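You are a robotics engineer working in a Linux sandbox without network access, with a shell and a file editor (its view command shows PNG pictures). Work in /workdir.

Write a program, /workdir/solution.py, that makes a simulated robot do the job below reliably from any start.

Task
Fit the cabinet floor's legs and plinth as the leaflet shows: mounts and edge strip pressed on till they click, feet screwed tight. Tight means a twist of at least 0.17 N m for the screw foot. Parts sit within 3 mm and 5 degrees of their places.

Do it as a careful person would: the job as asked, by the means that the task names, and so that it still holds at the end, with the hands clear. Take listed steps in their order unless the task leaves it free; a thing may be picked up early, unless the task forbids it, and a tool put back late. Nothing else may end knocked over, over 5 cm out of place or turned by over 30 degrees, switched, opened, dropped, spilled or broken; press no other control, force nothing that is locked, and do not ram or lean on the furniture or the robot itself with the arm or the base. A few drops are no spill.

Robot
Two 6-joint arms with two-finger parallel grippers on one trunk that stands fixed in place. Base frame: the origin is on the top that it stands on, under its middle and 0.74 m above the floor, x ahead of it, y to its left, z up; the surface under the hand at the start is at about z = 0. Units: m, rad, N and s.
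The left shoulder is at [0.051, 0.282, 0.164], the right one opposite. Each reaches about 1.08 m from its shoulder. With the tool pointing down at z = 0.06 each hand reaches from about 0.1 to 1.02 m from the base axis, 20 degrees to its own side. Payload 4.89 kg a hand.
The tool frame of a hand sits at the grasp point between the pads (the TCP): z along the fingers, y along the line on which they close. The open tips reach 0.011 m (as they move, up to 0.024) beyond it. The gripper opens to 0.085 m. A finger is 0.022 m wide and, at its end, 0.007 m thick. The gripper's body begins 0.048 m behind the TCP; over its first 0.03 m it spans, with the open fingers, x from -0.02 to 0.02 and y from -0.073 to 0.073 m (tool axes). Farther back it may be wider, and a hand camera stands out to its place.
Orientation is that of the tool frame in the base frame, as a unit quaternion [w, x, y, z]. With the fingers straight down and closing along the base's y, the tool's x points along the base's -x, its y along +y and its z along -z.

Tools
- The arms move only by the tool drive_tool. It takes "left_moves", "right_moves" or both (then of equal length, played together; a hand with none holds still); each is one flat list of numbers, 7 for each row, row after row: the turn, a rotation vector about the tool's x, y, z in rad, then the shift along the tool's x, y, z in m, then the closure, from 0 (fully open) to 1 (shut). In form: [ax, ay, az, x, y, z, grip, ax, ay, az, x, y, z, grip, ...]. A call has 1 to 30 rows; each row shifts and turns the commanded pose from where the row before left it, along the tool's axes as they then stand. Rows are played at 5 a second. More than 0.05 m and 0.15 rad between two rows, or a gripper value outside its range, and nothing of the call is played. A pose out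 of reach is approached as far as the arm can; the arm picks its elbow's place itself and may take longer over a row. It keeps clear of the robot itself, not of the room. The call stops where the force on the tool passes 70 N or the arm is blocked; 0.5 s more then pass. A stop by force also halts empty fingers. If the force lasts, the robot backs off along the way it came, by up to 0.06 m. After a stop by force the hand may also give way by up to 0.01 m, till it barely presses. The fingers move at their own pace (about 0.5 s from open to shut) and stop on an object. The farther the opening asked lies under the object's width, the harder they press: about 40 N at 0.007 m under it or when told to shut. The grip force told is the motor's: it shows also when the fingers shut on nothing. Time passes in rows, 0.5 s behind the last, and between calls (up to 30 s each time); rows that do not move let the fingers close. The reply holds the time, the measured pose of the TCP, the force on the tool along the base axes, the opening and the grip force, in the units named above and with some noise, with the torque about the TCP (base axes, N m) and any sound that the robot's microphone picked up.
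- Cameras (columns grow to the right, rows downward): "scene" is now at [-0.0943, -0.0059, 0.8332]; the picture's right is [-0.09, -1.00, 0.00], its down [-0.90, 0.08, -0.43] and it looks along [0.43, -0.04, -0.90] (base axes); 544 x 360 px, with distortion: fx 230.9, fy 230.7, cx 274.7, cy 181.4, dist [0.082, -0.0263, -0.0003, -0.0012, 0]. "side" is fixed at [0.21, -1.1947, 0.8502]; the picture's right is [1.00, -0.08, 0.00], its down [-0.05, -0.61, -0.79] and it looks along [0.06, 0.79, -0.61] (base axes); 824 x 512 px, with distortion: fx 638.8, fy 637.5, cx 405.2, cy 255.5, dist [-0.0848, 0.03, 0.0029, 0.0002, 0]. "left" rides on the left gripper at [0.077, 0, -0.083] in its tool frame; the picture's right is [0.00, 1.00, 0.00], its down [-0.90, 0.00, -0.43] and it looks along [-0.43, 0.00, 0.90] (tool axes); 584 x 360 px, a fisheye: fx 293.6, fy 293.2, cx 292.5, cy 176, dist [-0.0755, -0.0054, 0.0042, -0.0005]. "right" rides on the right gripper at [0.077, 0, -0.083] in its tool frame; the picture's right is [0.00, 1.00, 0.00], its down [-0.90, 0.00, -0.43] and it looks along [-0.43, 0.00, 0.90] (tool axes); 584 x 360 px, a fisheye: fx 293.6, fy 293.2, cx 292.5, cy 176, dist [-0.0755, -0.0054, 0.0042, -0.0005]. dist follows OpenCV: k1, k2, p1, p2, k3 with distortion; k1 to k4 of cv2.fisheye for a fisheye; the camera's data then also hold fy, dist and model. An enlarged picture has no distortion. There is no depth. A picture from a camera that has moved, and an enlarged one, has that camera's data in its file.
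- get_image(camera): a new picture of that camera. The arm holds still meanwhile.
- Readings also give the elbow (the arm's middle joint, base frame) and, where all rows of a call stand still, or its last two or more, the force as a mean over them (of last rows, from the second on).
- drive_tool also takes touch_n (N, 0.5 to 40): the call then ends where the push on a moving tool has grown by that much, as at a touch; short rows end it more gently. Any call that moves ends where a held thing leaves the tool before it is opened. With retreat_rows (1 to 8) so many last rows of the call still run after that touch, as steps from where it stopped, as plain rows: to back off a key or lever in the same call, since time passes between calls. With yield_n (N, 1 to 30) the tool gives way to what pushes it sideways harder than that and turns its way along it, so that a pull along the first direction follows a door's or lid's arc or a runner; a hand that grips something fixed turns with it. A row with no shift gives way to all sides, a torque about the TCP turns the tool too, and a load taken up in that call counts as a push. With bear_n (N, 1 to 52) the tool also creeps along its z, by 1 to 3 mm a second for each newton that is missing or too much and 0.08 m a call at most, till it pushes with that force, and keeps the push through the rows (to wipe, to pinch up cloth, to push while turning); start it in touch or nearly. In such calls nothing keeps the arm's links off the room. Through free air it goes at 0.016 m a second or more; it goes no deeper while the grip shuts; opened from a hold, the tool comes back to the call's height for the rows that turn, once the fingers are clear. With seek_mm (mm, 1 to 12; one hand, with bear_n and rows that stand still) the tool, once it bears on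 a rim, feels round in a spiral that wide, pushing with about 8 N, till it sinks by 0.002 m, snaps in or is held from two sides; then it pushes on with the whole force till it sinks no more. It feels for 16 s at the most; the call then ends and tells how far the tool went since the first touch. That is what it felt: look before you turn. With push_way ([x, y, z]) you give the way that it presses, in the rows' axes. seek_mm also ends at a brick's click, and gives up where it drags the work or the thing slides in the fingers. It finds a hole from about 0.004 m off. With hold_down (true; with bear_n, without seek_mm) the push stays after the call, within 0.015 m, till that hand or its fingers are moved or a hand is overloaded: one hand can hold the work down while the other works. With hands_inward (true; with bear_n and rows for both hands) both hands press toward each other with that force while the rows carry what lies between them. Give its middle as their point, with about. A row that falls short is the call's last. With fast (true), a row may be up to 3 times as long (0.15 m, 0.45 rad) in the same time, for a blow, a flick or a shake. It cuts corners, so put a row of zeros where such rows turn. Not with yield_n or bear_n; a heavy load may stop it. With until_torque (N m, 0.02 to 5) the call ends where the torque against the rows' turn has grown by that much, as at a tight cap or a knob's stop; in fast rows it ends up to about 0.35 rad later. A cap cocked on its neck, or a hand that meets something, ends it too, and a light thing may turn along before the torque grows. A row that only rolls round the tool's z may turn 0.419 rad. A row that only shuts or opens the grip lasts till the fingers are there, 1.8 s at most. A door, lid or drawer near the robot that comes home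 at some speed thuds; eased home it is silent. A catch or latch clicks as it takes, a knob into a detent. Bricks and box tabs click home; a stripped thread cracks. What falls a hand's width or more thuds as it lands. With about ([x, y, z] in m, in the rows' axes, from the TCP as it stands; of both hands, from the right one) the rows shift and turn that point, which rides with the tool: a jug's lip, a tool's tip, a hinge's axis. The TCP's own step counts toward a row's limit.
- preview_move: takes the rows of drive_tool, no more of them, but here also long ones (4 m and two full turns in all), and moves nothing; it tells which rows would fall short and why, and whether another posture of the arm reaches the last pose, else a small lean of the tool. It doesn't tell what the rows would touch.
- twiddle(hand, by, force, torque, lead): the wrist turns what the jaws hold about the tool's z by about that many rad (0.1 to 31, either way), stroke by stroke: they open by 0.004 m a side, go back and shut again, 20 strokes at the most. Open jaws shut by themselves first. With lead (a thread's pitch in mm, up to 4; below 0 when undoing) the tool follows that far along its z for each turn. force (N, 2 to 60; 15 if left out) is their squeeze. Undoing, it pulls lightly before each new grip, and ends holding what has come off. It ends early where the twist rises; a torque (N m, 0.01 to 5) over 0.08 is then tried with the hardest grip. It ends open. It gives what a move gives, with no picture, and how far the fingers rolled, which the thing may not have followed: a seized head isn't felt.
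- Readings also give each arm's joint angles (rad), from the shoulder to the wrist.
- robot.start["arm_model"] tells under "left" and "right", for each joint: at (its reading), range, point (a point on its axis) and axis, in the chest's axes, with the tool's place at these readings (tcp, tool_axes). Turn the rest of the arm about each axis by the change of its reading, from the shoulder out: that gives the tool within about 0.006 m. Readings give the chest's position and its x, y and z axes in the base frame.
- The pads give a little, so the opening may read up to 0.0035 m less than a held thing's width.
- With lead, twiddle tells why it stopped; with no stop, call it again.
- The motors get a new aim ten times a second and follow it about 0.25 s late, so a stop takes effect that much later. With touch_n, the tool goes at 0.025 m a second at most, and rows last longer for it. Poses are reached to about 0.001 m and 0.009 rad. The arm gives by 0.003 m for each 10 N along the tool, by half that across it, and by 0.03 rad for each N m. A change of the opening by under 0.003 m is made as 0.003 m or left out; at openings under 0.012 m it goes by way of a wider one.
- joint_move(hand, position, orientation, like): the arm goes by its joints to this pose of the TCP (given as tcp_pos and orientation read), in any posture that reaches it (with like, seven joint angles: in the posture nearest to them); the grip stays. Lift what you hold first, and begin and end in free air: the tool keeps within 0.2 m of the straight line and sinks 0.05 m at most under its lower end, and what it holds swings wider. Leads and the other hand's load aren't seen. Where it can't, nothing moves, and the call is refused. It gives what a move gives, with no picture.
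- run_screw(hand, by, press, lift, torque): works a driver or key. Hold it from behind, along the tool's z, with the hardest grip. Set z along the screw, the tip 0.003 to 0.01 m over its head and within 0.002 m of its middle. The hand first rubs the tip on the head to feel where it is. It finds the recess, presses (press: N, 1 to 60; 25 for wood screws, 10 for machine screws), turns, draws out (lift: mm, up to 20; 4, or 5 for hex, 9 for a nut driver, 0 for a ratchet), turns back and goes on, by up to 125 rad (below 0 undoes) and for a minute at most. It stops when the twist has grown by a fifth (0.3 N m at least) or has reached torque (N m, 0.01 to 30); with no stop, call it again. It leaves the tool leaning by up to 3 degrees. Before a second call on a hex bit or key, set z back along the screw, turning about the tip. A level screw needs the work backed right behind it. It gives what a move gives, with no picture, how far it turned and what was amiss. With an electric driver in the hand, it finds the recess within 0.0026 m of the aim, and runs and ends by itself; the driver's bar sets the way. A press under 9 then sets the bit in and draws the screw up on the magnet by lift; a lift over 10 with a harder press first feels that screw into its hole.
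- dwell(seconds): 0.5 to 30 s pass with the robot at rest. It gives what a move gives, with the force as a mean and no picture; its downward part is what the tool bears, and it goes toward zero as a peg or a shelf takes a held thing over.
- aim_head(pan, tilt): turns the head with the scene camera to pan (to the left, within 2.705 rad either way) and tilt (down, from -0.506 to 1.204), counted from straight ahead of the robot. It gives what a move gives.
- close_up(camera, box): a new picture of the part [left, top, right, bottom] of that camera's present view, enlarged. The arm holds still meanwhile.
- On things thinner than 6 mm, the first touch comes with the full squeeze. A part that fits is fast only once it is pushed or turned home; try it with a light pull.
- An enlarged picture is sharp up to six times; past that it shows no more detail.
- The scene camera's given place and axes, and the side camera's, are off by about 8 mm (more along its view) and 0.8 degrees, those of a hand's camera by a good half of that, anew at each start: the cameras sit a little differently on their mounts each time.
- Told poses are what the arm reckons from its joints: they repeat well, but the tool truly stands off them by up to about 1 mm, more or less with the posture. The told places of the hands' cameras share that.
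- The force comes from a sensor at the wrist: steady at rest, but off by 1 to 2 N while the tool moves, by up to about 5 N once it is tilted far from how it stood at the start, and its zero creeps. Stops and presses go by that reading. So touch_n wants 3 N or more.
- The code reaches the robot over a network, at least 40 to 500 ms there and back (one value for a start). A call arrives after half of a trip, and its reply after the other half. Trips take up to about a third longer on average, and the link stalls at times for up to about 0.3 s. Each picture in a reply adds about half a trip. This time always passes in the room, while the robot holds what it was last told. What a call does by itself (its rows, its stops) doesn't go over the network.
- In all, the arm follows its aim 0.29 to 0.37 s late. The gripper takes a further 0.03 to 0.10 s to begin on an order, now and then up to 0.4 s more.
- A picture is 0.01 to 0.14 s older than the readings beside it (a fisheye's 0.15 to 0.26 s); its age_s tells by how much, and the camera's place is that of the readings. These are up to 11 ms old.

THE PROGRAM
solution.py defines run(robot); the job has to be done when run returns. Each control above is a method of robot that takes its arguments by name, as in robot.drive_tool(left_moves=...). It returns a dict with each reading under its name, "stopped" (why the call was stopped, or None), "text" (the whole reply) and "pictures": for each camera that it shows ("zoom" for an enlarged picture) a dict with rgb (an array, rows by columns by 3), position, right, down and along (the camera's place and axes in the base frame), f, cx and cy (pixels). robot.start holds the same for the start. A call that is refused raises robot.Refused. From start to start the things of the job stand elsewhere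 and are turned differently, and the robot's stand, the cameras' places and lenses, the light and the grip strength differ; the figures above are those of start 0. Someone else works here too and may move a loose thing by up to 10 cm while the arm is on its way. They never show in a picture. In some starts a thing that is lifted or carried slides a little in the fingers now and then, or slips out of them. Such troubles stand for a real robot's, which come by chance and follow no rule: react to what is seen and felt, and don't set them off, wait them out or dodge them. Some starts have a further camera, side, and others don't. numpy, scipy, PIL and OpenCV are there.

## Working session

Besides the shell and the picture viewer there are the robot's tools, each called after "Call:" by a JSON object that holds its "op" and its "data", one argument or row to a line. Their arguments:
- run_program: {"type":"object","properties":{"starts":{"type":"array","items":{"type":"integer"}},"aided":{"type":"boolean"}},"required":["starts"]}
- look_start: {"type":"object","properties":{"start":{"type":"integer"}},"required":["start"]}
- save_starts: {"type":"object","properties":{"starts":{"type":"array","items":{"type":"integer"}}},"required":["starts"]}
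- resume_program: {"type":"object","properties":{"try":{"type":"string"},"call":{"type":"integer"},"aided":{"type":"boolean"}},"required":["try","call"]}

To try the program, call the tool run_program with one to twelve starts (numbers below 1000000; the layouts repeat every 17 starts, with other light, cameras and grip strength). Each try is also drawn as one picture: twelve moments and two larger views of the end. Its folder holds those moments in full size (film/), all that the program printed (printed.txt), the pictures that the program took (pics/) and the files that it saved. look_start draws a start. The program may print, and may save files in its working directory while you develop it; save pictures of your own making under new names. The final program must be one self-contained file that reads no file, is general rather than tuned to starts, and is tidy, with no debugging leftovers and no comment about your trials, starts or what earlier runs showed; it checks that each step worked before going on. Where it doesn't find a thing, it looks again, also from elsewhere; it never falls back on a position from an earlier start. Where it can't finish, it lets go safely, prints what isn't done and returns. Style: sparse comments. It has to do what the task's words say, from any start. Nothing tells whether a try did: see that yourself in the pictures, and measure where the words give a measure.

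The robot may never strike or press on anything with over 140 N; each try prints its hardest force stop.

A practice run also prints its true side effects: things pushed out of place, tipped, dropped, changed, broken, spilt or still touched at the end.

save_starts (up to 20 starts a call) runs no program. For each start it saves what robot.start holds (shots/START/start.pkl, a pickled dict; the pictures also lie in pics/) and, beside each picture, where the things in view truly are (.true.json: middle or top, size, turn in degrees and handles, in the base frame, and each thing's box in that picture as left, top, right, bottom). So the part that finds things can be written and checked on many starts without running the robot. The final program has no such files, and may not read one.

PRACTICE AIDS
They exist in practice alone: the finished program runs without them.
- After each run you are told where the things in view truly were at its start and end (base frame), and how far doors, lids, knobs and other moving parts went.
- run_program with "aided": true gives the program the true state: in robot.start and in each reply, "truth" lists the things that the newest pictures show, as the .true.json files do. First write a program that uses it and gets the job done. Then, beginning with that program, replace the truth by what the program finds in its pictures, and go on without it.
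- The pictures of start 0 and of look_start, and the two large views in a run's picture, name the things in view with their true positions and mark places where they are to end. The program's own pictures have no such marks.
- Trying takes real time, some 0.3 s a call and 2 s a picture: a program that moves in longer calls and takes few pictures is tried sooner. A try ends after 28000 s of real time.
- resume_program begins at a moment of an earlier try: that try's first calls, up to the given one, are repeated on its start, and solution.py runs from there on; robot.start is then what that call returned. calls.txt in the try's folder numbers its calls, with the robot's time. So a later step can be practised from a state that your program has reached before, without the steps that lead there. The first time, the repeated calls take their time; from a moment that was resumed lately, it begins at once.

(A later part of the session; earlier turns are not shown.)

```bash
cd /workdir && cat src/a_geom.py src/b_solid.py src/c_arm.py src/d_kit.py
```

```text
import math
import re

import cv2
import numpy as np
from scipy.spatial.transform import Rotation

X, Y, Z = np.eye(3)


# ---------------------------------------------------------------- geometry

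def unit(v):
    v = np.asarray(v, float)
    return v / np.maximum(np.linalg.norm(v, axis=-1, keepdims=True), 1e-12)


def rot(v):
    return cv2.Rodrigues(np.asarray(v, float).reshape(3, 1))[0]


def rotvec(R):
    return Rotation.from_matrix(R).as_rotvec()


def pose(R=None, p=(0, 0, 0)):
    T = np.eye(4)
    if R is not None:
        T[:3, :3] = R
    T[:3, 3] = p
    return T


def inv(T):
    return pose(T[:3, :3].T, -T[:3, :3].T @ T[:3, 3])


def apply(T, pts):
    return np.asarray(pts, float) @ T[:3, :3].T + T[:3, 3]


def shift(x=0.0, y=0.0, z=0.0):
    return pose(None, (x, y, z))


def spin(angle):
    return pose(rot(Z * angle))


def moved(T, by):
    return pose(T[:3, :3], T[:3, 3] + by)


def flat_pose(x, y, z, yaw):
    return pose(rot(Z * yaw), (x, y, z))


def heading(angle):
    return np.array([math.cos(angle), math.sin(angle), 0.0])


def yaw_of(T):
    return math.atan2(T[1, 0], T[0, 0])


def wrap(angle, period=2 * math.pi):
    return (angle + period / 2) % period - period / 2


def angle_between(a, b):
    return math.acos(float(np.clip(unit(a) @ unit(b), -1, 1)))


def frame(z, y):
    z = unit(z)
    y = unit(y - z * (y @ z))
    return np.column_stack([np.cross(y, z), y, z])


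def apart(A, B):
    return np.linalg.norm(A[:3, 3] - B[:3, 3]), np.linalg.norm(rotvec(A[:3, :3].T @ B[:3, :3]))


def line(A, B, step=0.04, turn=0.13):
    dist, ang = apart(A, B)
    n = max(1, math.ceil(dist / step), math.ceil(ang / turn))
    w = rotvec(A[:3, :3].T @ B[:3, :3])
    return [pose(A[:3, :3] @ rot(w * k / n), A[:3, 3] + (B[:3, 3] - A[:3, 3]) * k / n) for k in range(1, n + 1)]


def ring(radius, z, n=24, centre=(0, 0)):
    a = np.arange(n) * 2 * math.pi / n
    return np.column_stack([centre[0] + radius * np.cos(a), centre[1] + radius * np.sin(a), np.full(n, z)])


# ---------------------------------------------------------------- solids

class Solid:
    """A box with rounded upright edges; a cylinder and a capsule are special cases."""

    def __init__(self, T, half, corner=0.0, grow=0.0, bevel=(0.0, 0.0)):
        self.T, self.half, self.corner, self.grow, self.bevel = T, np.array(half, float), corner, grow, bevel
        self.reach = np.abs(T[:3, :3]) @ self.half + grow

    def at(self, T, grow=0.0):
        return Solid(T @ self.T, self.half, self.corner, self.grow + grow, self.bevel)

    def distance(self, pts):
        d = np.abs((pts - self.T[:3, 3]) @ self.T[:3, :3]) - self.half
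        x, y, z = d[..., 0] + self.corner, d[..., 1] + self.corner, d[..., 2]
        r = np.hypot(np.maximum(x, 0), np.maximum(y, 0)) + np.minimum(np.maximum(x, y), 0) - self.corner
        return np.hypot(np.maximum(r, 0), np.maximum(z, 0)) + np.minimum(np.maximum(r, z), 0) - self.grow

    def corners(self, n=32):
        a = (np.arange(n if self.corner else 4) + 0.5) * 2 * math.pi / (n if self.corner else 4)
        way = np.column_stack([np.cos(a), np.sin(a)])
        core, h = np.sign(way) * (self.half[:2] - self.corner), self.half[2]
        levels = []
        for sign, bevel in zip((-1, 1), self.bevel):
            levels += [(self.corner - bevel, sign * h)] + [(self.corner, sign * (h - bevel))] * (bevel > 0)
        return apply(self.T, np.vstack([np.column_stack([core + r * way, np.full(len(a), z)]) for r, z in levels]))

    def edges(self, spacing):
        """Points along all edges, each with the two faces' normals, the outward way and the edge's way."""
        v = self.corners().reshape(-1, 32 if self.corner else 4, 3)
        ahead = np.roll(v, -1, 1)
        sides, cap = unit(np.cross((ahead - v)[:-1], v[1:] - v[:-1])), self.T[:3, 2] + 0 * v[:1]
        faces = np.vstack([-cap, sides, cap])
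        a, b, one, other = (np.vstack(pair).reshape(-1, 3) for pair in (
            (v, v[:-1]), (ahead, v[1:]), (faces[:-1], sides), (faces[1:], np.roll(sides, 1, 1))))
        counts = np.ceil(np.linalg.norm(b - a, axis=1) / spacing).astype(int)
        share = np.concatenate([(np.arange(n) + 0.5) / n for n in counts])
        out = np.repeat(np.stack([a, one, other, one + other, b - a], 1), counts, 0)
        out[:, 0] += share[:, None] * out[:, 4]
        return out


def box(x, y, z, corner=0.0, bevel=(0.0, 0.0)):
    span = np.array([np.array([-s, s]) if np.isscalar(s) else s for s in (x, y, z)], float)
    return Solid(pose(None, span.mean(1)), np.abs(span[:, 1] - span[:, 0]) / 2, corner, bevel=bevel)


def cylinder(r, z, x=0.0, y=0.0, bevel=(0.0, 0.0)):
    return box((x - r, x + r), (y - r, y + r), z, r, bevel)


def capsule(a, b, r):
    along = np.subtract(b, a)
    R = frame(along, np.eye(3)[np.argmin(np.abs(along))])
    return Solid(pose(R, np.add(a, b) / 2), (0, 0, np.linalg.norm(along) / 2), grow=r)


def gaps(solids, pts, radii=0.0, most=0.05):
    """Distance of each ball from the nearest solid, capped at most."""
    shape = pts.shape[:-1]
    radii = np.broadcast_to(radii, shape).ravel()
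    pts = pts.reshape(-1, 3)
    out = np.full(len(pts), most)
    x, y, z = np.ascontiguousarray(pts.T)
    span, low, high = radii + most, pts.min(0), pts.max(0)
    widest = span.max()
    for s in solids:
        c, e = s.T[:3, 3], s.reach
        if (c - e - widest > high).any() or (c + e + widest < low).any():
            continue
        near = np.flatnonzero(np.abs(y - c[1]) < span + e[1])
        near = near[(np.abs(x[near] - c[0]) < span[near] + e[0]) & (np.abs(z[near] - c[2]) < span[near] + e[2])]
        if len(near):
            out[near] = np.minimum(out[near], s.distance(pts[near]) - radii[near])
    return out.reshape(shape)


# ---------------------------------------------------------------- the arms

UPPER_ARM, FOREARM, SIDE_STEP, WRIST_LINK, TOOL_LENGTH = 0.425, 0.392, 0.134, 0.1, 0.242
FULL_GAP = 0.0852
CAMERA = pose(frame([-0.4297, 0, 0.903], np.array([-0.903, 0, -0.4297])), (0.077, 0, -0.083))


def tip_reach(gap):
    return 0.011 + math.sqrt(0.0575 ** 2 - (gap / 2 - 0.0057) ** 2) - 0.044


def hand_balls(gap):
    """Rows of x, y, z, radius and spare margin in the tool frame."""
    h, tip, swing = gap / 2, tip_reach(gap), 0.8 * (1 - gap / FULL_GAP)
    knuckle, heel = np.array([h + 0.0075, tip - 0.0445]), np.array([h + 0.0255, tip - 0.051])
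    crank = np.array([0.0306, -0.0835]) + 0.0321 * heading(swing - 0.19)[:2]
    finger = [(x, h + 0.004, tip - z, 0.004, 0) for x in (-0.007, 0, 0.007) for z in np.arange(0.004, 0.036, 0.0075)]
    finger += [(x, h + y, tip - 0.001, 0.001, 0) for x in (-0.01, 0.01) for y in (0.001, 0.006)]
    finger += [(x, h + 0.008, tip - z, 0.005, 0) for x in (-0.004, 0.004) for z in (0.014, 0.024, 0.033)]
    finger += [(x, *knuckle, 0.008, 0.001) for x in (-0.0115, 0, 0.0115)]
    finger += [(x, *(knuckle + heel) / 2, 0.007, 0.001) for x in (-0.007, 0.007)]
    finger += [(x, *heel + t * (crank - heel), 0.008, 0.002) for x in (-0.007, 0.007) for t in (0, 0.33, 0.67, 1)]
    finger += [(x, *knuckle + t * ((0.0132, -0.0775) - knuckle), 0.007, 0.001) for x in (-0.0125, 0.0125)
               for t in (0.25, 0.5)]
    finger += [(0, 0.022, -0.073, 0.022, 0.002), (-0.038, 0.01, -0.087, 0.018, 0.005),
               (-0.038, 0.01, -0.103, 0.018, 0.005)]
    body = [(0, 0, -0.07, 0.022, 0.002), (0, 0, -0.105, 0.04, 0.005), (0, 0, -0.14, 0.043, 0.005),
            (0.083, 0, -0.095, 0.022, 0.005), (0.052, 0, -0.108, 0.012, 0.005)]
    return np.vstack([finger, np.multiply(finger, (1, -1, 1, 1, 1)), body])


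ROUGH_HAND = np.array([(0, 0, -0.14, 0.043), (0, 0, -0.1, 0.045), (0.083, 0, -0.095, 0.024), (-0.038, 0, -0.095, 0.026)]
                      + [(0, s * y, z, r) for s in (-1, 1)
                         for y, z, r in ((0.05, -0.08, 0.025), (0.045, -0.045, 0.03), (0.028, 0.0, 0.03))])


class Arm:
    """Kinematics in the elbow-up, wrist-out posture; q holds the six moving joints."""

    def __init__(self, side, start):
        model = start["arm_model"][side]
        self.sign = 1 if side == "left" else -1
        self.shoulder = np.add(start["chest position"], model["point"][0])
        self.low, self.high = np.delete(np.array(model["range"]), 2, 0).T + [[0.09], [-0.09]]
        self.low[2], self.low[4], self.high[4] = 0.3, 0.35, math.pi - 0.35

    def links(self, q):
        """The tool poses and, from the base outward, the links as (one end, other end, radius)."""
        q = np.atleast_2d(q)
        out = np.column_stack([np.cos(q[:, 0]), -self.sign * np.sin(q[:, 0]), np.zeros(len(q))])
        inner = -self.sign * np.cross(Z, out)
        tipped = lambda a: np.sin(a)[:, None] * out + np.cos(a)[:, None] * Z
        pitch = q[:, 1] + q[:, 2] - q[:, 3]
        shoulder = self.shoulder + 0 * out
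        elbow = shoulder + UPPER_ARM * tipped(q[:, 1])
        wrist = elbow + FOREARM * tipped(q[:, 1] + q[:, 2])
        link = tipped(pitch + math.pi / 2)
        hub = wrist + SIDE_STEP * inner + WRIST_LINK * link
        z = np.cos(q[:, 4:5]) * inner - np.sin(q[:, 4:5]) * tipped(pitch)
        x = self.sign * np.sin(q[:, 5:6]) * np.cross(z, link) - np.cos(q[:, 5:6]) * link
        T = np.tile(np.eye(4), (len(q), 1, 1))
        T[:, :3] = np.stack([x, np.cross(z, x), z, hub + TOOL_LENGTH * z], -1)
        upper, fore = 0.138 * inner, 0.007 * inner
        return T, [(shoulder + upper, shoulder + upper + 0.14 * (elbow - shoulder), 0.087),
                   (shoulder - 0.13 * Z, shoulder + 0.012 * Z, 0.072),
                   (shoulder + upper, elbow + upper, 0.052),
                   (elbow + fore, elbow + upper, 0.085),
                   (elbow + fore, wrist + fore, 0.045),
                   (wrist + fore, wrist + fore + 0.1 * (elbow - wrist), 0.068),
                   (wrist + 0.05 * inner, wrist + SIDE_STEP * inner, 0.045),
                   (hub - 0.11 * link, hub + 0.005 * link, 0.043),
                   (hub - 0.026 * z, hub + 0.08 * z, 0.043)]

    def tool(self, q):
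        return self.links(q)[0][0]

    def solve(self, T):
        """Joint angles for tool poses; NaN where they are out of reach."""
        T = np.reshape(T, (-1, 4, 4))
        x, z = T[:, :3, 0], T[:, :3, 2]
        hub = T[:, :3, 3] - TOOL_LENGTH * z - self.shoulder
        dot = lambda a, b: (a * b).sum(1)
        with np.errstate(invalid="ignore"):
            away = np.hypot(hub[:, 0], hub[:, 1])
            turn = wrap(np.arctan2(hub[:, 1], hub[:, 0]) + self.sign * np.arcsin(SIDE_STEP / away))
            out = np.column_stack([np.cos(turn), np.sin(turn), np.zeros(len(T))])
            swing = np.arccos(np.clip(dot(z, -self.sign * np.cross(Z, out)), -1, 1))
            pitch = np.arctan2(-dot(z, out), -z[:, 2])
            r, h = dot(hub, out) - WRIST_LINK * np.cos(pitch), hub[:, 2] + WRIST_LINK * np.sin(pitch)
            bend = np.arccos((r * r + h * h - UPPER_ARM ** 2 - FOREARM ** 2) / (2 * UPPER_ARM * FOREARM))
            lift = np.arctan2(r, h) - np.arctan2(FOREARM * np.sin(bend), UPPER_ARM + FOREARM * np.cos(bend))
            link = np.cos(pitch)[:, None] * out - np.sin(pitch)[:, None] * Z
            roll = np.arctan2(self.sign * dot(x, np.cross(z, link)), -dot(x, link))
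            q = np.column_stack([-self.sign * turn, lift, bend, lift + bend - pitch, swing, roll])
            q[~((q >= self.low) & (q <= self.high)).all(1) | (away < 0.16)] = np.nan
        return q

    def body(self, q, hand=True):
        T, links = self.links(q)
        solids = [capsule(a[0], b[0], r) for a, b, r in links]
        solids.append(cylinder(0.077, (0, 0.1), *self.shoulder[:2]))
        if hand:
            solids += [Solid(T[0] @ shift(*b[:3]), (0, 0, 0), grow=b[3]) for b in ROUGH_HAND]
        return solids

    def clearance(self, q, solids, balls, most=0.03):
        """Least free distance of arm and hand from the solids and from the arm itself, per posture."""
        q = np.reshape(q, (-1, 6))
        out = np.full(len(q), -1.0)
        ok = np.flatnonzero(~np.isnan(q).any(1))
        if not len(ok):
            return out
        T, links = self.links(q[ok])
        place = lambda b: b[:, :3] @ T[:, :3, :3].transpose(0, 2, 1) + T[:, None, :3, 3]
        beads = [a[:, None] + (b - a)[:, None] * np.linspace(first, 1, n)[:, None]
                 for (a, b, _), first, n in zip(links, (0, 0, 0.3, 0, 0, 0, 0, 0, 0), (3, 0, 6, 3, 9, 2, 3, 4, 4))]
        sizes = [np.full(b.shape[1], link[2]) for b, link in zip(beads, links)]
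        free = np.minimum(gaps(solids, place(balls), balls[:, 3] + balls[:, 4], most).min(1),
                          gaps(solids, np.hstack(beads[1:]), np.hstack(sizes[1:]) + 0.008, most).min(1))
        hub = T[:, :2, 3] - TOOL_LENGTH * T[:, :2, 2] - self.shoulder[:2]
        musts = [gaps(solids, beads[0], sizes[0], 0.01).min(1) - 0.003,
                 hub[:, 0] * np.cos(q[ok, 0]) - self.sign * hub[:, 1] * np.sin(q[ok, 0]) - 0.07]
        rough = balls[(balls[:, 3] > 0.0075) | (balls[:, 3] < 0.002)]
        pts, radii = np.hstack([place(rough)] + beads[5:]), np.hstack([rough[:, 3]] + sizes[5:])
        for k, (a, b, r) in enumerate(links[:6]):
            n = len(radii) if k < 3 else len(rough)
            rel, along = pts[:, :n] - a[:, None], (b - a)[:, None]
            rel -= np.clip(rel @ along.transpose(0, 2, 1) / (along * along).sum(-1, keepdims=True), 0, 1) * along
            musts.append((np.sqrt(np.einsum("ijk,ijk->ij", rel, rel)) - radii[:n]).min(1) - r - 0.006)
        out[ok] = np.minimum(free, np.where(np.min(musts, 0) > 0, most, np.min(musts, 0)))
        return out

    def route(self, a, b, solids, balls, margin=0.02):
        """A list of postures from a to b whose straight joins are free, or None."""
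        weight = np.array([1, 1, 0.8, 0.4, 0.4, 0.2])
        length = lambda p, q: np.linalg.norm((q - p) * weight, axis=-1)
        ends = np.minimum(self.clearance([a, b], solids, balls) - 0.003, margin)

        def free_part(p, q):
            way = p + (q - p) * np.linspace(0, 1, 2 + int(length(p, q) / 0.025))[1:, None]
            need = np.minimum(margin, np.minimum(ends[0] + 0.04 * length(a, way), ends[1] + 0.04 * length(b, way)))
            hit = np.flatnonzero(self.clearance(way, solids, balls) < need)
            return way[:hit[0] if len(hit) else None], not len(hit)

        if free_part(a, b)[1]:
            return [a, b]
        rng = np.random.default_rng(0)
        trees = [[(a, None)], [(b, None)]]

        def grow(tree, aim):
            node = min(tree, key=lambda n: length(n[0], aim))
            way, whole = free_part(node[0], aim)
            if whole or len(way) > 3:
                tree.append((way[-1 if whole else -2], node))
            return whole

        def branch(node):
            return [node[0]] + branch(node[1]) if node else []

        for n in range(240):
            near = (a, b)[n % 2] + (b - a) * (0.5 - n % 2) * rng.uniform(0, 2) * (n > 5)
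            aim = self.solve(moved(self.tool(near), Z * rng.uniform(0.05, 0.3)))[0]
            if n > 20 or np.isnan(aim[0]):
                aim = np.where(np.isnan(aim), near, aim) + rng.normal(size=6) * min(0.6, n / 100) / np.sqrt(weight)
            grow(trees[n % 2], np.clip(aim, self.low, self.high))
            if grow(trees[1 - n % 2], trees[n % 2][-1][0]):
                break
        else:
            return None
        path = branch(trees[0][-1])[::-1] + branch(trees[1][-1])[1:]
        for _ in range(25):
            i, j = sorted(rng.integers(0, len(path) - 1, 2))
            p, q = (path[k] + (path[k + 1] - path[k]) * t for k, t in ((i, rng.random() ** 2), (j, rng.random() ** 0.5)))
            if i < j and free_part(p, q)[1]:
                path = path[:i + 1] + [p, q] + path[j + 1:]
        return path

    def trace(self, path, step=0.047, turn=0.14):
        """Tool poses, one a row, along a list of postures."""
        fine = np.vstack([p + (q - p) * np.linspace(0, 1, 2 + int(np.abs(q - p).max() / 0.01))[1:, None]
                          for p, q in zip([path[0]] + path, path)])
        T = self.links(fine)[0]
        moves = np.linalg.norm(np.diff(T[:, :3, 3], axis=0), axis=1) / step
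        turns = np.arccos(np.clip(((T[1:, :3, :3] * T[:-1, :3, :3]).sum((1, 2)) - 1) / 2, -1, 1)) / turn
        used = np.r_[0, np.cumsum(np.max([moves, turns, np.abs(np.diff(fine, axis=0)).max(1) / 0.22], 0) + 1e-9)]
        marks = np.linspace(0, used[-1], 2 + int(used[-1]))[1:]
        return list(self.links(np.column_stack([np.interp(marks, used, c) for c in fine.T]))[0])


# ---------------------------------------------------------------- the kit and its surroundings

class Kind:
    def __init__(self, name, colour, solids, period, count=1):
        self.name, self.colour, self.solids, self.period, self.count = name, colour, solids, period, count
        self.corners = [s.corners() for s in solids]
        pts = np.vstack(self.corners)
        self.middle = (pts.min(0) + pts.max(0)) / 2
        self.radius = np.linalg.norm(pts - self.middle, axis=1).max()
        self.edges = np.vstack([s.edges(0.0015 if self.radius < 0.1 else 0.003) for s in solids])
        self.rests = [self.resting(np.eye(3))]
        self.stable = list(self.rests)

    def resting(self, R, level=0.0):
        """The pose, centred over the origin, in which the thing touches a level surface."""
        T = pose(R, -R @ self.middle)
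        return moved(T, Z * (level - apply(T, np.vstack(self.corners))[:, 2].min()))

    def balls(self, T):
        """Small balls over the thing's surface, for checking the way while it is carried."""
        pts = self.edges[:, 0]
        pts = pts[np.unique(np.floor(pts / 0.012 + 0.5), axis=0, return_index=True)[1]]
        return np.column_stack([apply(T, pts), np.tile((0.0015, 0.001), (len(pts), 1))])


class Thing:
    def __init__(self, kind, T, score=0.0):
        self.kind, self.T, self.views, self.score = kind, T, [], score

    def centre(self):
        return apply(self.T, self.kind.middle)

    def solids(self, grow=0.0):
        return [s.at(self.T, grow) for s in self.kind.solids]


def tipped(degrees, roll=0.0):
    return rot(X * math.radians(degrees)) @ rot(Z * math.radians(roll))


SEATS = [(x, y) for y in (-0.052, 0.052) for x in (-0.105, 0.105)]
HOLES = [(x + side, y) for x, y in SEATS for side in (-0.016, 0.016)]

PANEL = Kind("panel", "white", [box(0.15, 0.1, (-0.018, 0))], 2 * math.pi)
MOUNT = Kind("mount", "dark", [box(0.029, 0.021, (0, 0.0045), 0.008), cylinder(0.017, (0.0045, 0.05), bevel=(0, 0.001))]
             + [cylinder(0.005, (-0.011, 0), x, bevel=(0.0017, 0)) for x in (-0.016, 0.016)], math.pi, 4)
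CLIP = Kind("clip", "red", [cylinder(0.022, (0, 0.022)), box(0.012, (-0.0486, -0.018), (0, 0.0035)),
                            box(0.012, (-0.0317, -0.028), (0, 0.03)), box(0.012, (-0.049, -0.0448), (0, 0.03))],
            2 * math.pi, 2)
FOOT = Kind("foot", "grey", [cylinder(0.0115, (0, 0.016), bevel=(0.002, 0)), cylinder(0.017, (0.016, 0.044)),
                             cylinder(0.0258, (0.044, 0.056))], 0, 4)
BOARD = Kind("board", "brown", [box(0.148, 0.006, (0, 0.078))], math.pi)
STRIP = Kind("strip", "grey", [box(0.1515, 0.0095, (0, 0.015))], math.pi)
BLOCK = Kind("block", "wood", [box(0.079, 0.079, (0, 0.024))], math.pi / 2, 2)
CARTON = Kind("carton", "grey", [box(0.055, 0.04, (0, 0.06))], math.pi)
LEAFLET = Kind("leaflet", "grey", [box(0.21, 0.002, (0, 0.297)).at(pose(tipped(-27), (0, -0.095, 0.001))),
                                   box(0.21, 0.0965, (0, 0.004))], 2 * math.pi)
STAND = [box(0.108, 0.021, (-0.008, 0.02))]
PROP = [box(0.21, (0.02, 0.1), (0, 0.22)), box(0.21, (-0.035, 0.1), (0, 0.11))]

# The ways in which each thing may lie, the usual ones first.
PANEL.rests = [PANEL.resting(np.eye(3), 0.003)]
BOARD.rests = [BOARD.resting(np.eye(3), 0.008)]
FOOT.rests += [FOOT.resting(tipped(72)), FOOT.resting(tipped(180))]
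MOUNT.rests = [MOUNT.resting(tipped(95)), MOUNT.resting(tipped(0), 0.013), MOUNT.resting(tipped(32)),
               MOUNT.resting(tipped(105, 90)), MOUNT.resting(tipped(180)), MOUNT.resting(tipped(90), 0.011)]
CLIP.rests += [CLIP.resting(tipped(172)), CLIP.resting(tipped(90) @ rot(Z * 1.37)), CLIP.resting(tipped(90) @ rot(Z * -1.37))]
MOUNT.stable, FOOT.stable = [MOUNT.rests[0], MOUNT.rests[2]], FOOT.rests


def panel_edges():
    """The top's rim, seen from behind or against the brown front, and the holes."""
    rim = PANEL.edges[(PANEL.edges[:, 0, 2] > -1e-6)]
    rim[rim[:, 0, 1] < -0.0999, 1] = -Z
    way = ring(1, 0, 16)
    return np.vstack([rim] + [np.stack([0.0056 * way + (x, y, 0), 0 * way - Z, 0 * way + Z, -way, np.cross(Z, way)], 1)
                              for x, y in HOLES])


PANEL.edges = panel_edges()
BLOCK.edges = BLOCK.edges[BLOCK.edges[:, 0, 2] > 0.0239]
BLOCK.edges[:, 1:3] = Z, -Z
```

```bash
cd /workdir && cat src/e_view.py src/f_fit.py src/g_find.py
```

```text
# ---------------------------------------------------------------- pictures

def above(value, level, soft):
    return np.clip(0.5 + (value - level) / (2 * soft), 0, 1)


# Each rule takes brightness, redness and yellowness as log ratios, with the bare bench at zero.
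COLOURS = {
    "bench": lambda l, a, b: above(-np.abs(a), -0.08, 0.02) * above(-np.abs(b), -0.1, 0.02),
    "dark": lambda l, a, b: above(-1.22 * np.exp(l) - a - b, -0.58, 0.08) * above(a - b, -0.12, 0.05),
    "grey": lambda l, a, b: above(-b - 0.05 * l, 0.1, 0.035) * above(a - b, -0.08, 0.04) * above(l, -1.2, 0.2),
    "white": lambda l, a, b: above(l, -0.12, 0.12) * above(-a - b, 0.15, 0.06),
    "red": lambda l, a, b: above(a, 0.22, 0.07) * above(a - b, 0.14, 0.04),
    "brown": lambda l, a, b: above(a - b, 0.07, 0.03) * above(a, -0.02, 0.03) * above(-a, -0.28 + 0.08 * l, 0.06),
    "wood": lambda l, a, b: above(l, 0.06, 0.06) * above(b, -0.09, 0.04),
    "blue": lambda l, a, b: above(-b, 0.42, 0.08),
}


class Eye:
    """How a hand's camera really sits, relative to where it is said to be."""

    def __init__(self):
        self.T, self.tone = np.eye(4), np.array([5.24, 0.13, 0.23])


class View:
    """A picture with its camera's place; the robot's own body is masked out."""

    def __init__(self, picture, eye, robot=()):
        u, _, vt = np.linalg.svd(np.column_stack([picture["right"], picture["down"], picture["along"]]))
        self.told, self.eye, self.maps = pose(u @ vt, picture["position"]), eye, {}
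        self.focal = np.array([picture["f"], picture.get("fy", picture["f"])])
        self.centre = np.array([picture["cx"], picture["cy"]])
        self.bend = picture["dist"] if picture.get("model") == "fisheye" else None
        self.rgb = cv2.GaussianBlur(np.asarray(picture["rgb"], np.float32), (0, 0), 0.7)
        self.robot = robot
        self.mask()
        r, g, b = cv2.split(np.log(self.rgb + 4))
        self.shades = np.dstack([g, r - g, g - b])
        some = self.shades[2::4, 2::4]
        bench = (np.abs(some - (5.1, 0.14, 0.27)) < (0.7, 0.09, 0.14)).all(2)
        if bench.mean() > 0.04 and self.bend is not None:
            eye.tone = np.median(some[bench], 0)
        self.shades -= eye.tone.astype(np.float32)
        spread = lambda m: cv2.GaussianBlur(m.astype(np.float32), (0, 0), self.focal[0] / 28)
        self.shades[..., 0] -= cv2.resize(spread(some[..., 0] * bench) / (spread(bench) + 0.02), g.shape[::-1])

    @property
    def T(self):
        return self.told @ self.eye.T

    def project(self, pts):
        T = self.T
        c = (pts - T[:3, 3]) @ T[:3, :3]
        if self.bend is None:
            return c[..., :2] / np.maximum(c[..., 2:], 1e-3) * self.focal + self.centre
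        r = np.hypot(c[..., 0], c[..., 1]) + 1e-12
        t = np.minimum(np.arctan2(r, c[..., 2]), 1.6)
        return c[..., :2] * (t * np.polyval([*self.bend[::-1], 1], t * t) / r)[..., None] * self.focal + self.centre

    def mask(self):
        self.open = np.zeros(self.rgb.shape[:2], np.float32)
        cv2.circle(self.open, np.int32(self.centre), int(0.95 * self.focal[0]) if self.bend is not None else 2000, 1, -1)
        self.open[:2] = self.open[-2:] = self.open[:, :2] = self.open[:, -2:] = 0
        for s in self.robot:
            beads = apply(s.T, np.outer(np.linspace(-1, 1, 1 + math.ceil(4 * s.half[2] / s.grow)), s.half))
            way = beads - self.T[:3, 3]
            far = np.linalg.norm(way, axis=1)
            for uv, d, ahead in zip(self.project(beads), far, way @ self.T[:3, 2]):
                if ahead > 0.2 * d and d > 1.2 * s.grow:
                    cv2.circle(self.open, np.int32(uv.round()), int(self.focal[0] * math.asin(s.grow / d) + 4), 0, -1)

    def colour(self, name):
        if name not in self.maps:
            self.maps[name] = COLOURS[name](*cv2.split(self.shades)).astype(np.float32)
        return self.maps[name]


def sample(image, uv):
    uv = np.asarray(uv, np.float32)
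    out = cv2.remap(image, uv.reshape(len(uv), -1, 2), None, cv2.INTER_LINEAR)
    return out.reshape(uv.shape[:-1] + image.shape[2:])


RAY = 0.003 + 0.3 * np.linspace(0, 1, 36) ** 2.2


def hidden(pts, camera, solids, steps=RAY):
    """Whether a solid lies on the line of sight to each point."""
    if not len(pts) or not solids:
        return np.zeros(len(pts), bool)
    way = camera - pts
    steps = np.minimum(steps, np.linalg.norm(way, axis=1, keepdims=True))
    return (gaps(solids, pts[:, None] + unit(way)[:, None] * steps[..., None], most=1e-4) < 0).any(1)


# ---------------------------------------------------------------- fitting a shape to the edges in pictures

def outline(thing, view, others):
    """The visible points of a thing's outline, with the outward way of each in the picture."""
    camera, e = view.T[:3, 3], thing.kind.edges
    facing = np.einsum("ijk,ik->ij", e[:, 1:3], apply(inv(thing.T), camera) - e[:, 0]) > 0
    e = e[facing[:, 0] != facing[:, 1]] @ thing.T[:3, :3].T
    pts = e[:, 0] + thing.T[:3, 3]
    if len(pts):
        uv = view.project(pts)
        keep = np.unique(np.floor(uv / 3) @ (1, 4096), return_index=True)[1]
        keep = keep[sample(view.open, uv[keep]) > 0.99]
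        e, pts = e[keep], pts[keep]
    out = unit(np.cross(camera - pts, e[:, 4]))
    out *= np.sign((out * e[:, 3]).sum(1))[:, None]
    keep = ~hidden(pts, camera, others)
    if len(thing.kind.solids) > 1:
        keep &= ~hidden(pts + 0.0012 * out, camera, thing.solids(), np.arange(-0.06, 0.06, 0.003))
    pts, along, out = pts[keep], unit(e[keep, 4]), out[keep]
    uv = view.project(pts)
    normal = unit((view.project(pts + 1e-4 * along) - uv)[:, ::-1] * (1, -1))
    return pts, normal * np.sign(((view.project(pts + 1e-4 * out) - uv) * normal).sum(1))[:, None]


def find_edges(view, pts, normal, colour, reach):
    """Offset, in pixels along each normal, of the best step out of the colour; NaN where there is none."""
    reach = np.clip(reach * view.focal[0] / np.linalg.norm(pts - view.T[:3, 3], axis=1, keepdims=True), 2.5, 30)
    s = np.arange(-int(reach.max()) - 4, int(reach.max()) + 5)
    uv = view.project(pts)[:, None] + normal[:, None] * s[:, None]
    step = np.linalg.norm(np.gradient(sample(view.rgb, uv), axis=1), axis=2)
    inside, clear = sample(view.colour(colour), uv), sample(view.open, uv)
    before, after = (np.roll(inside, 2 * k, 1) + np.roll(inside, 3 * k, 1) for k in (1, -1))
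    peak = (step >= np.roll(step, 1, 1)) & (step > np.roll(step, -1, 1)) & (np.abs(s) <= reach) & (clear > 0.99)
    score = peak * np.sqrt(step) * before / 2 * (1 - 0.35 * after) * np.exp(-0.7 * (s / reach) ** 2)
    i, j = np.arange(len(pts)), np.clip(score.argmax(1), 1, len(s) - 2)
    a, b, c = step[i, j - 1], step[i, j], step[i, j + 1]
    return np.where((score[i, j] > 0.5) & (b > 2.5), s[j] + (a - c) / np.minimum(2 * (a - 2 * b + c), -1e-6), np.nan), reach[:, 0]


def fit(things, views, others, spread, reach=0.008, axes=np.eye(3), eyes=()):
    """Moves the things as one body onto their edges. spread is the doubt beforehand: three turns and three
    shifts in the given axes. Any eyes are calibrated as well. Returns, for each view, the points that were
    looked for and those that were found."""
    first = 6 + 6 * len(eyes)
    doubt = np.r_[spread, [0.01, 0.01, 0.01, 0.005, 0.005, 0.005] * len(eyes), [0.0004, 0.0004, 0.0004, 0.4] * len(views)]
    x, counts = np.zeros(len(doubt)), np.zeros((len(views), 2))
    for stage, span in enumerate(reach * np.array([1, 0.7, 0.4, 0.2, 0.1, 0.1])):
        rows, misses, scales, weights, owner = [], [], [], [], []
        pivot = things[0].centre()
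        counts[:] = 0
        for k, view in enumerate(views):
            for thing in things:
                pts, normal = outline(thing, view, others + [s for t in things if t is not thing for s in t.solids()])
                if len(pts) < 3:
                    continue
                slope = np.column_stack([((view.project(pts + 1e-5 * d) - view.project(pts)) * normal).sum(1) * 1e5
                                         for d in np.eye(3)])
                miss, pixels = find_edges(view, pts, normal, thing.kind.colour, span)
                J = np.zeros((len(pts), len(x)))
                J[:, :6] = np.hstack([np.cross(pts - pivot, slope) @ axes, slope @ axes])
                if view.eye in eyes:
                    R, at = view.T[:3, :3], 6 + 6 * eyes.index(view.eye)
                    J[:, at:at + 6] = -np.hstack([np.cross(pts - view.T[:3, 3], slope) @ R, slope @ R])
                J[:, first + 4 * k:][:, :4] = np.column_stack([slope, np.full(len(pts), thing is things[0])])
                ok = ~np.isnan(miss)
                counts[k, 0] += len(pts)
                rows.append(J[ok])
                misses.append((miss - J[:, first:] @ x[first:])[ok])
                scales.append(np.maximum(0.25 * pixels[ok], 0.6))
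                weights.append(np.full(ok.sum(), 4 * min(1, 40 / len(pts))))
                owner.append(np.full(ok.sum(), k))
        if not rows:
            break
        J, miss, scale, weight, owner = map(np.concatenate, (rows, misses, scales, weights, owner))
        step = np.zeros(len(x))
        for _ in range(5):
            w = weight * (0.6 / scale) ** 2 / (1 + ((miss - J @ step) / scale) ** 2)
            step = np.linalg.solve(J.T @ (J * w[:, None]) + np.diag(doubt ** -2), J.T @ (w * miss) - x / doubt ** 2)
        x += step
        counts[:, 1] = np.bincount(owner, np.abs(miss - J @ step) < 1.2, len(views))
        change = shift(*pivot) @ pose(rot(axes @ step[:3]), axes @ step[3:6]) @ shift(*-pivot)
        for thing in things:
            thing.T = change @ thing.T
        for eye, d in zip(eyes, step[6:first].reshape(-1, 6)):
            eye.T = eye.T @ pose(rot(d[:3]), d[3:])
    return counts


# ---------------------------------------------------------------- finding things by their silhouettes

def level_grid(centre, cell, half):
    x, y = np.meshgrid(*(np.arange(-n, n + 1) * cell for n in half))
    return np.add(centre, np.dstack([x, y, 0 * x]))


def find_bench(views):
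    """The part of the plane z = 0 that the bench covers."""
    grid = level_grid((0.35, 0, 0), 0.01, (65, 100))
    seen = shown = 0
    for view in views:
        uv = view.project(grid)
        clear = sample(view.open, uv)
        seen, shown = seen + clear, shown + clear * sample(view.colour("bench"), uv)
    pts = grid[cv2.erode(np.uint8(shown > 0.6 * seen + 0.1), None, iterations=3) > 0]
    centre, size, angle = cv2.minAreaRect(np.float32(pts[:, :2]))
    return Solid(flat_pose(*centre, 0, math.radians(angle)), (size[0] / 2 + 0.015, size[1] / 2 + 0.015, 1))


class Layers:
    """What the views show of one colour, laid on a level grid through the height of a kind of thing."""

    def __init__(self, kind, views, bench, known, centre, span):
        self.kind, self.cell = kind, min(0.001 + kind.radius / 50, 0.006) * (2 if np.max(span) > 0.3 else 1)
        self.centre = np.array([*centre[:2], apply(kind.rests[0], kind.middle)[2]])
        self.half, self.span = int((1.4 * kind.radius + 0.012) / self.cell), np.int32(np.broadcast_to(span, 2) / self.cell)
        grid = level_grid(self.centre, self.cell, self.span + self.half)
        known = [t for t in known if t.kind is not BLOCK and (t.kind is not PANEL or kind.colour not in ("dark", "red"))]
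        self.layers = []
        for view in views:
            camera, uv = view.T[:3, 3], view.project(grid)
            far, height = np.linalg.norm(grid - camera, axis=2), camera[2] - self.centre[2]
            weight = sample(view.open, uv) * above(height / far, 0.5, 0.1) * 0.4 / far
            if height > self.centre[2] + 0.05 and weight.max() > 0.1:
                weight *= bench.distance(camera + (grid - camera) * camera[2] / height) < 0
                for things, grow in (known, 0.002), ([t for t in known if t.kind in (LEAFLET, CARTON)], 0.015):
                    weight *= cv2.dilate(self.shadow(things, camera, far.shape), None, iterations=math.ceil(grow / self.cell)) == 0
                weight = np.float32(weight)
                self.layers.append((camera, weight, weight * sample(view.colour(kind.colour), uv)))
        self.layers = sorted(self.layers, key=lambda layer: -layer[1].sum())[:4 if np.max(span) < 0.3 else None]

    def shadow(self, things, camera, shape):
        mask = np.zeros(shape, np.uint8)
        for thing in things:
            for pts in thing.kind.corners:
                p = apply(thing.T, pts) - camera
                p = camera + p * ((self.centre[2] - camera[2]) / np.minimum(p[:, 2:], -0.03))
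                p = (p - self.centre)[:, :2] / self.cell + (shape[1] // 2, shape[0] // 2)
                cv2.fillConvexPoly(mask, cv2.convexHull(np.int32(p * 16)), 1, cv2.LINE_8, 4)
        return mask

    def merge(self):
        weight, shown = (sum(layer[k] for layer in self.layers) for k in (1, 2))
        seen = np.minimum(weight / 0.5, 1)
        self.layers = [(self.centre + 100 * Z, seen, seen * (shown / (weight + 1e-6)) ** 2)]

    def overlap(self, T):
        """For each shift of the pose over the grid, how well the silhouettes cover the colour, from 0 to 1."""
        thing, size = Thing(self.kind, moved(T, self.centre * (1, 1, 0))), 2 * self.half + 1
        both = either = least = 0
        for camera, weight, shown in self.layers:
            mask = np.float32(self.shadow([thing], camera, (size, size)))
            rim = cv2.dilate(mask, None, iterations=int((0.008 + self.kind.radius / 20) / self.cell))
            mask = (mask + cv2.erode(mask, None)) / 2
            both = both + cv2.matchTemplate(shown, mask, cv2.TM_CCORR)
            either = either + cv2.matchTemplate(weight, mask, cv2.TM_CCORR) + cv2.matchTemplate(shown, rim - mask, cv2.TM_CCORR)
            least += 0.6 * mask.sum() / len(self.layers)
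        return both / np.maximum(either, least + 1)

    def best(self, poses):
        """The score and pose of the best match among the poses and all their shifts."""
        scores = np.array([self.overlap(T) for T in poses])
        return self.pick(poses, scores)[:2]

    def pick(self, poses, scores):
        k, row, col = np.unravel_index(scores.argmax(), scores.shape)
        x, y = self.centre[:2] + ((col, row) - self.span) * self.cell
        return scores.max(), moved(poses[k], (x, y, 0)), row, col


def turned(kind, rest, arc):
    """The rest at headings so close that the thing's ends move by arc from one to the next."""
    period = kind.period if abs(rest[2, 2]) > 0.999 else 2 * math.pi
    n = max(1, round(period * kind.radius / arc))
    return [spin(period * k / n) @ rest for k in range(n)]


def spots(kind, views, bench, known, count):
    """Likely poses of a kind of thing anywhere on the bench, the best first."""
    layers = Layers(kind, views, bench, known, (0.36, 0), (0.46, 0.8))
    if not layers.layers:
        return []
    layers.merge()
    poses = turned(kind, kind.rests[0], 0.04 if kind.radius < 0.1 or kind is LEAFLET else 0.012)
    scores, out = np.array([layers.overlap(T) for T in poses]), []
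    while len(out) < count + 6:
        score, T, row, col = layers.pick(poses, scores)
        if score < 0.12:
            break
        out.append(T)
        n = int(min(1.1 * kind.radius, 0.1) / layers.cell)
        scores[:, max(0, row - n):row + n, max(0, col - n):col + n] = 0
    return out


def facing_views(thing, views, most=5):
    ways = [view.T[:3, 3] - thing.centre() for view in views]
    near = sorted(range(len(views)), key=lambda k: np.linalg.norm(ways[k]))
    return [views[k] for k in near if unit(ways[k])[2] > 0.4][:most + 3]


def refine(thing, views, bench, known, doubt=1.0):
    """Fits a resting thing to the views and tells, from 0 to 1, how well it explains them."""
    tilt, lift = (0.15, 0.004) if thing.kind in (MOUNT, FOOT) else (0.02, 0.002)
    spread = np.array([tilt * doubt, tilt * doubt, 0.2, 0.005, 0.005, lift * doubt])
    counts = fit([thing], views, [s for t in known for s in t.solids()], spread, 0.006).sum(0)
    layers = Layers(thing.kind, views, bench, known, thing.centre(), 0)
    if not counts[0] or not layers.layers:
        return 0.0
    return 0.6 * layers.best([moved(thing.T, thing.centre() * (-1, -1, 0))])[0] + 0.4 * counts[1] / (counts[0] + 5)


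def identify(kind, views, bench, known, T):
    """The thing that best explains the pictures near a likely pose."""
    look = lambda T, span: Layers(kind, views, bench, known, apply(T, kind.middle), span)
    layers = look(T, 0.012 + kind.radius / 5)
    if not layers.layers:
        return Thing(kind, T)
    if kind.radius < 0.05:
        below = [t.T[2, 3] + t.kind.corners[0][:, 2].max() for t in known if t.kind in (PANEL, BLOCK)
                 and t.solids()[0].distance(layers.centre * (1, 1, 0) + 0.01 * Z) < 0]
        rests = kind.rests + [moved(rest, Z * level) for level in below[:1] for rest in kind.rests[:5]]
        trials = sorted((layers.best(turned(kind, rest, 0.012)) for rest in rests), key=lambda t: -t[0])
        trials = [t for t in trials[:3] if t[0] > trials[0][0] - 0.12]
    else:
        for step in (0.15, 0.05, 0.02) if kind is LEAFLET else (0.04, 0.015):
            ends = (0, math.pi) if step > 0.1 else (0,)
            trials = [layers.best([spin(yaw_of(T) + k * step + end) @ kind.rests[0] for k in range(-3, 4) for end in ends])]
            T = trials[0][1]
            layers = look(T, 0.03)
    things = [Thing(kind, T, score) for score, T in trials]
    for thing in things:
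        thing.views = facing_views(thing, views)
        if thing.score > 0.3 and kind not in (LEAFLET, CARTON):
            thing.score = refine(thing, thing.views, bench, known)
    return max(things, key=lambda t: t.score)


def find(kind, views, bench, known, count):
    """Up to count things of a kind that are not among the known ones."""
    found = []
    for T in spots(kind, views, bench, known, count):
        sure = [t for t in found if t.score > 0.76]
        if len(sure) >= count:
            break
        thing = identify(kind, views, bench, known + sure, T)
        rivals = [t for t in found if np.linalg.norm(thing.centre() - t.centre()) < min(0.8 * kind.radius, 0.1)]
        if thing.score > max([0.3] + [t.score for t in rivals]):
            found = [t for t in found if t not in rivals] + [thing]
    return sorted(found, key=lambda t: -t.score)[:count + 1]
```

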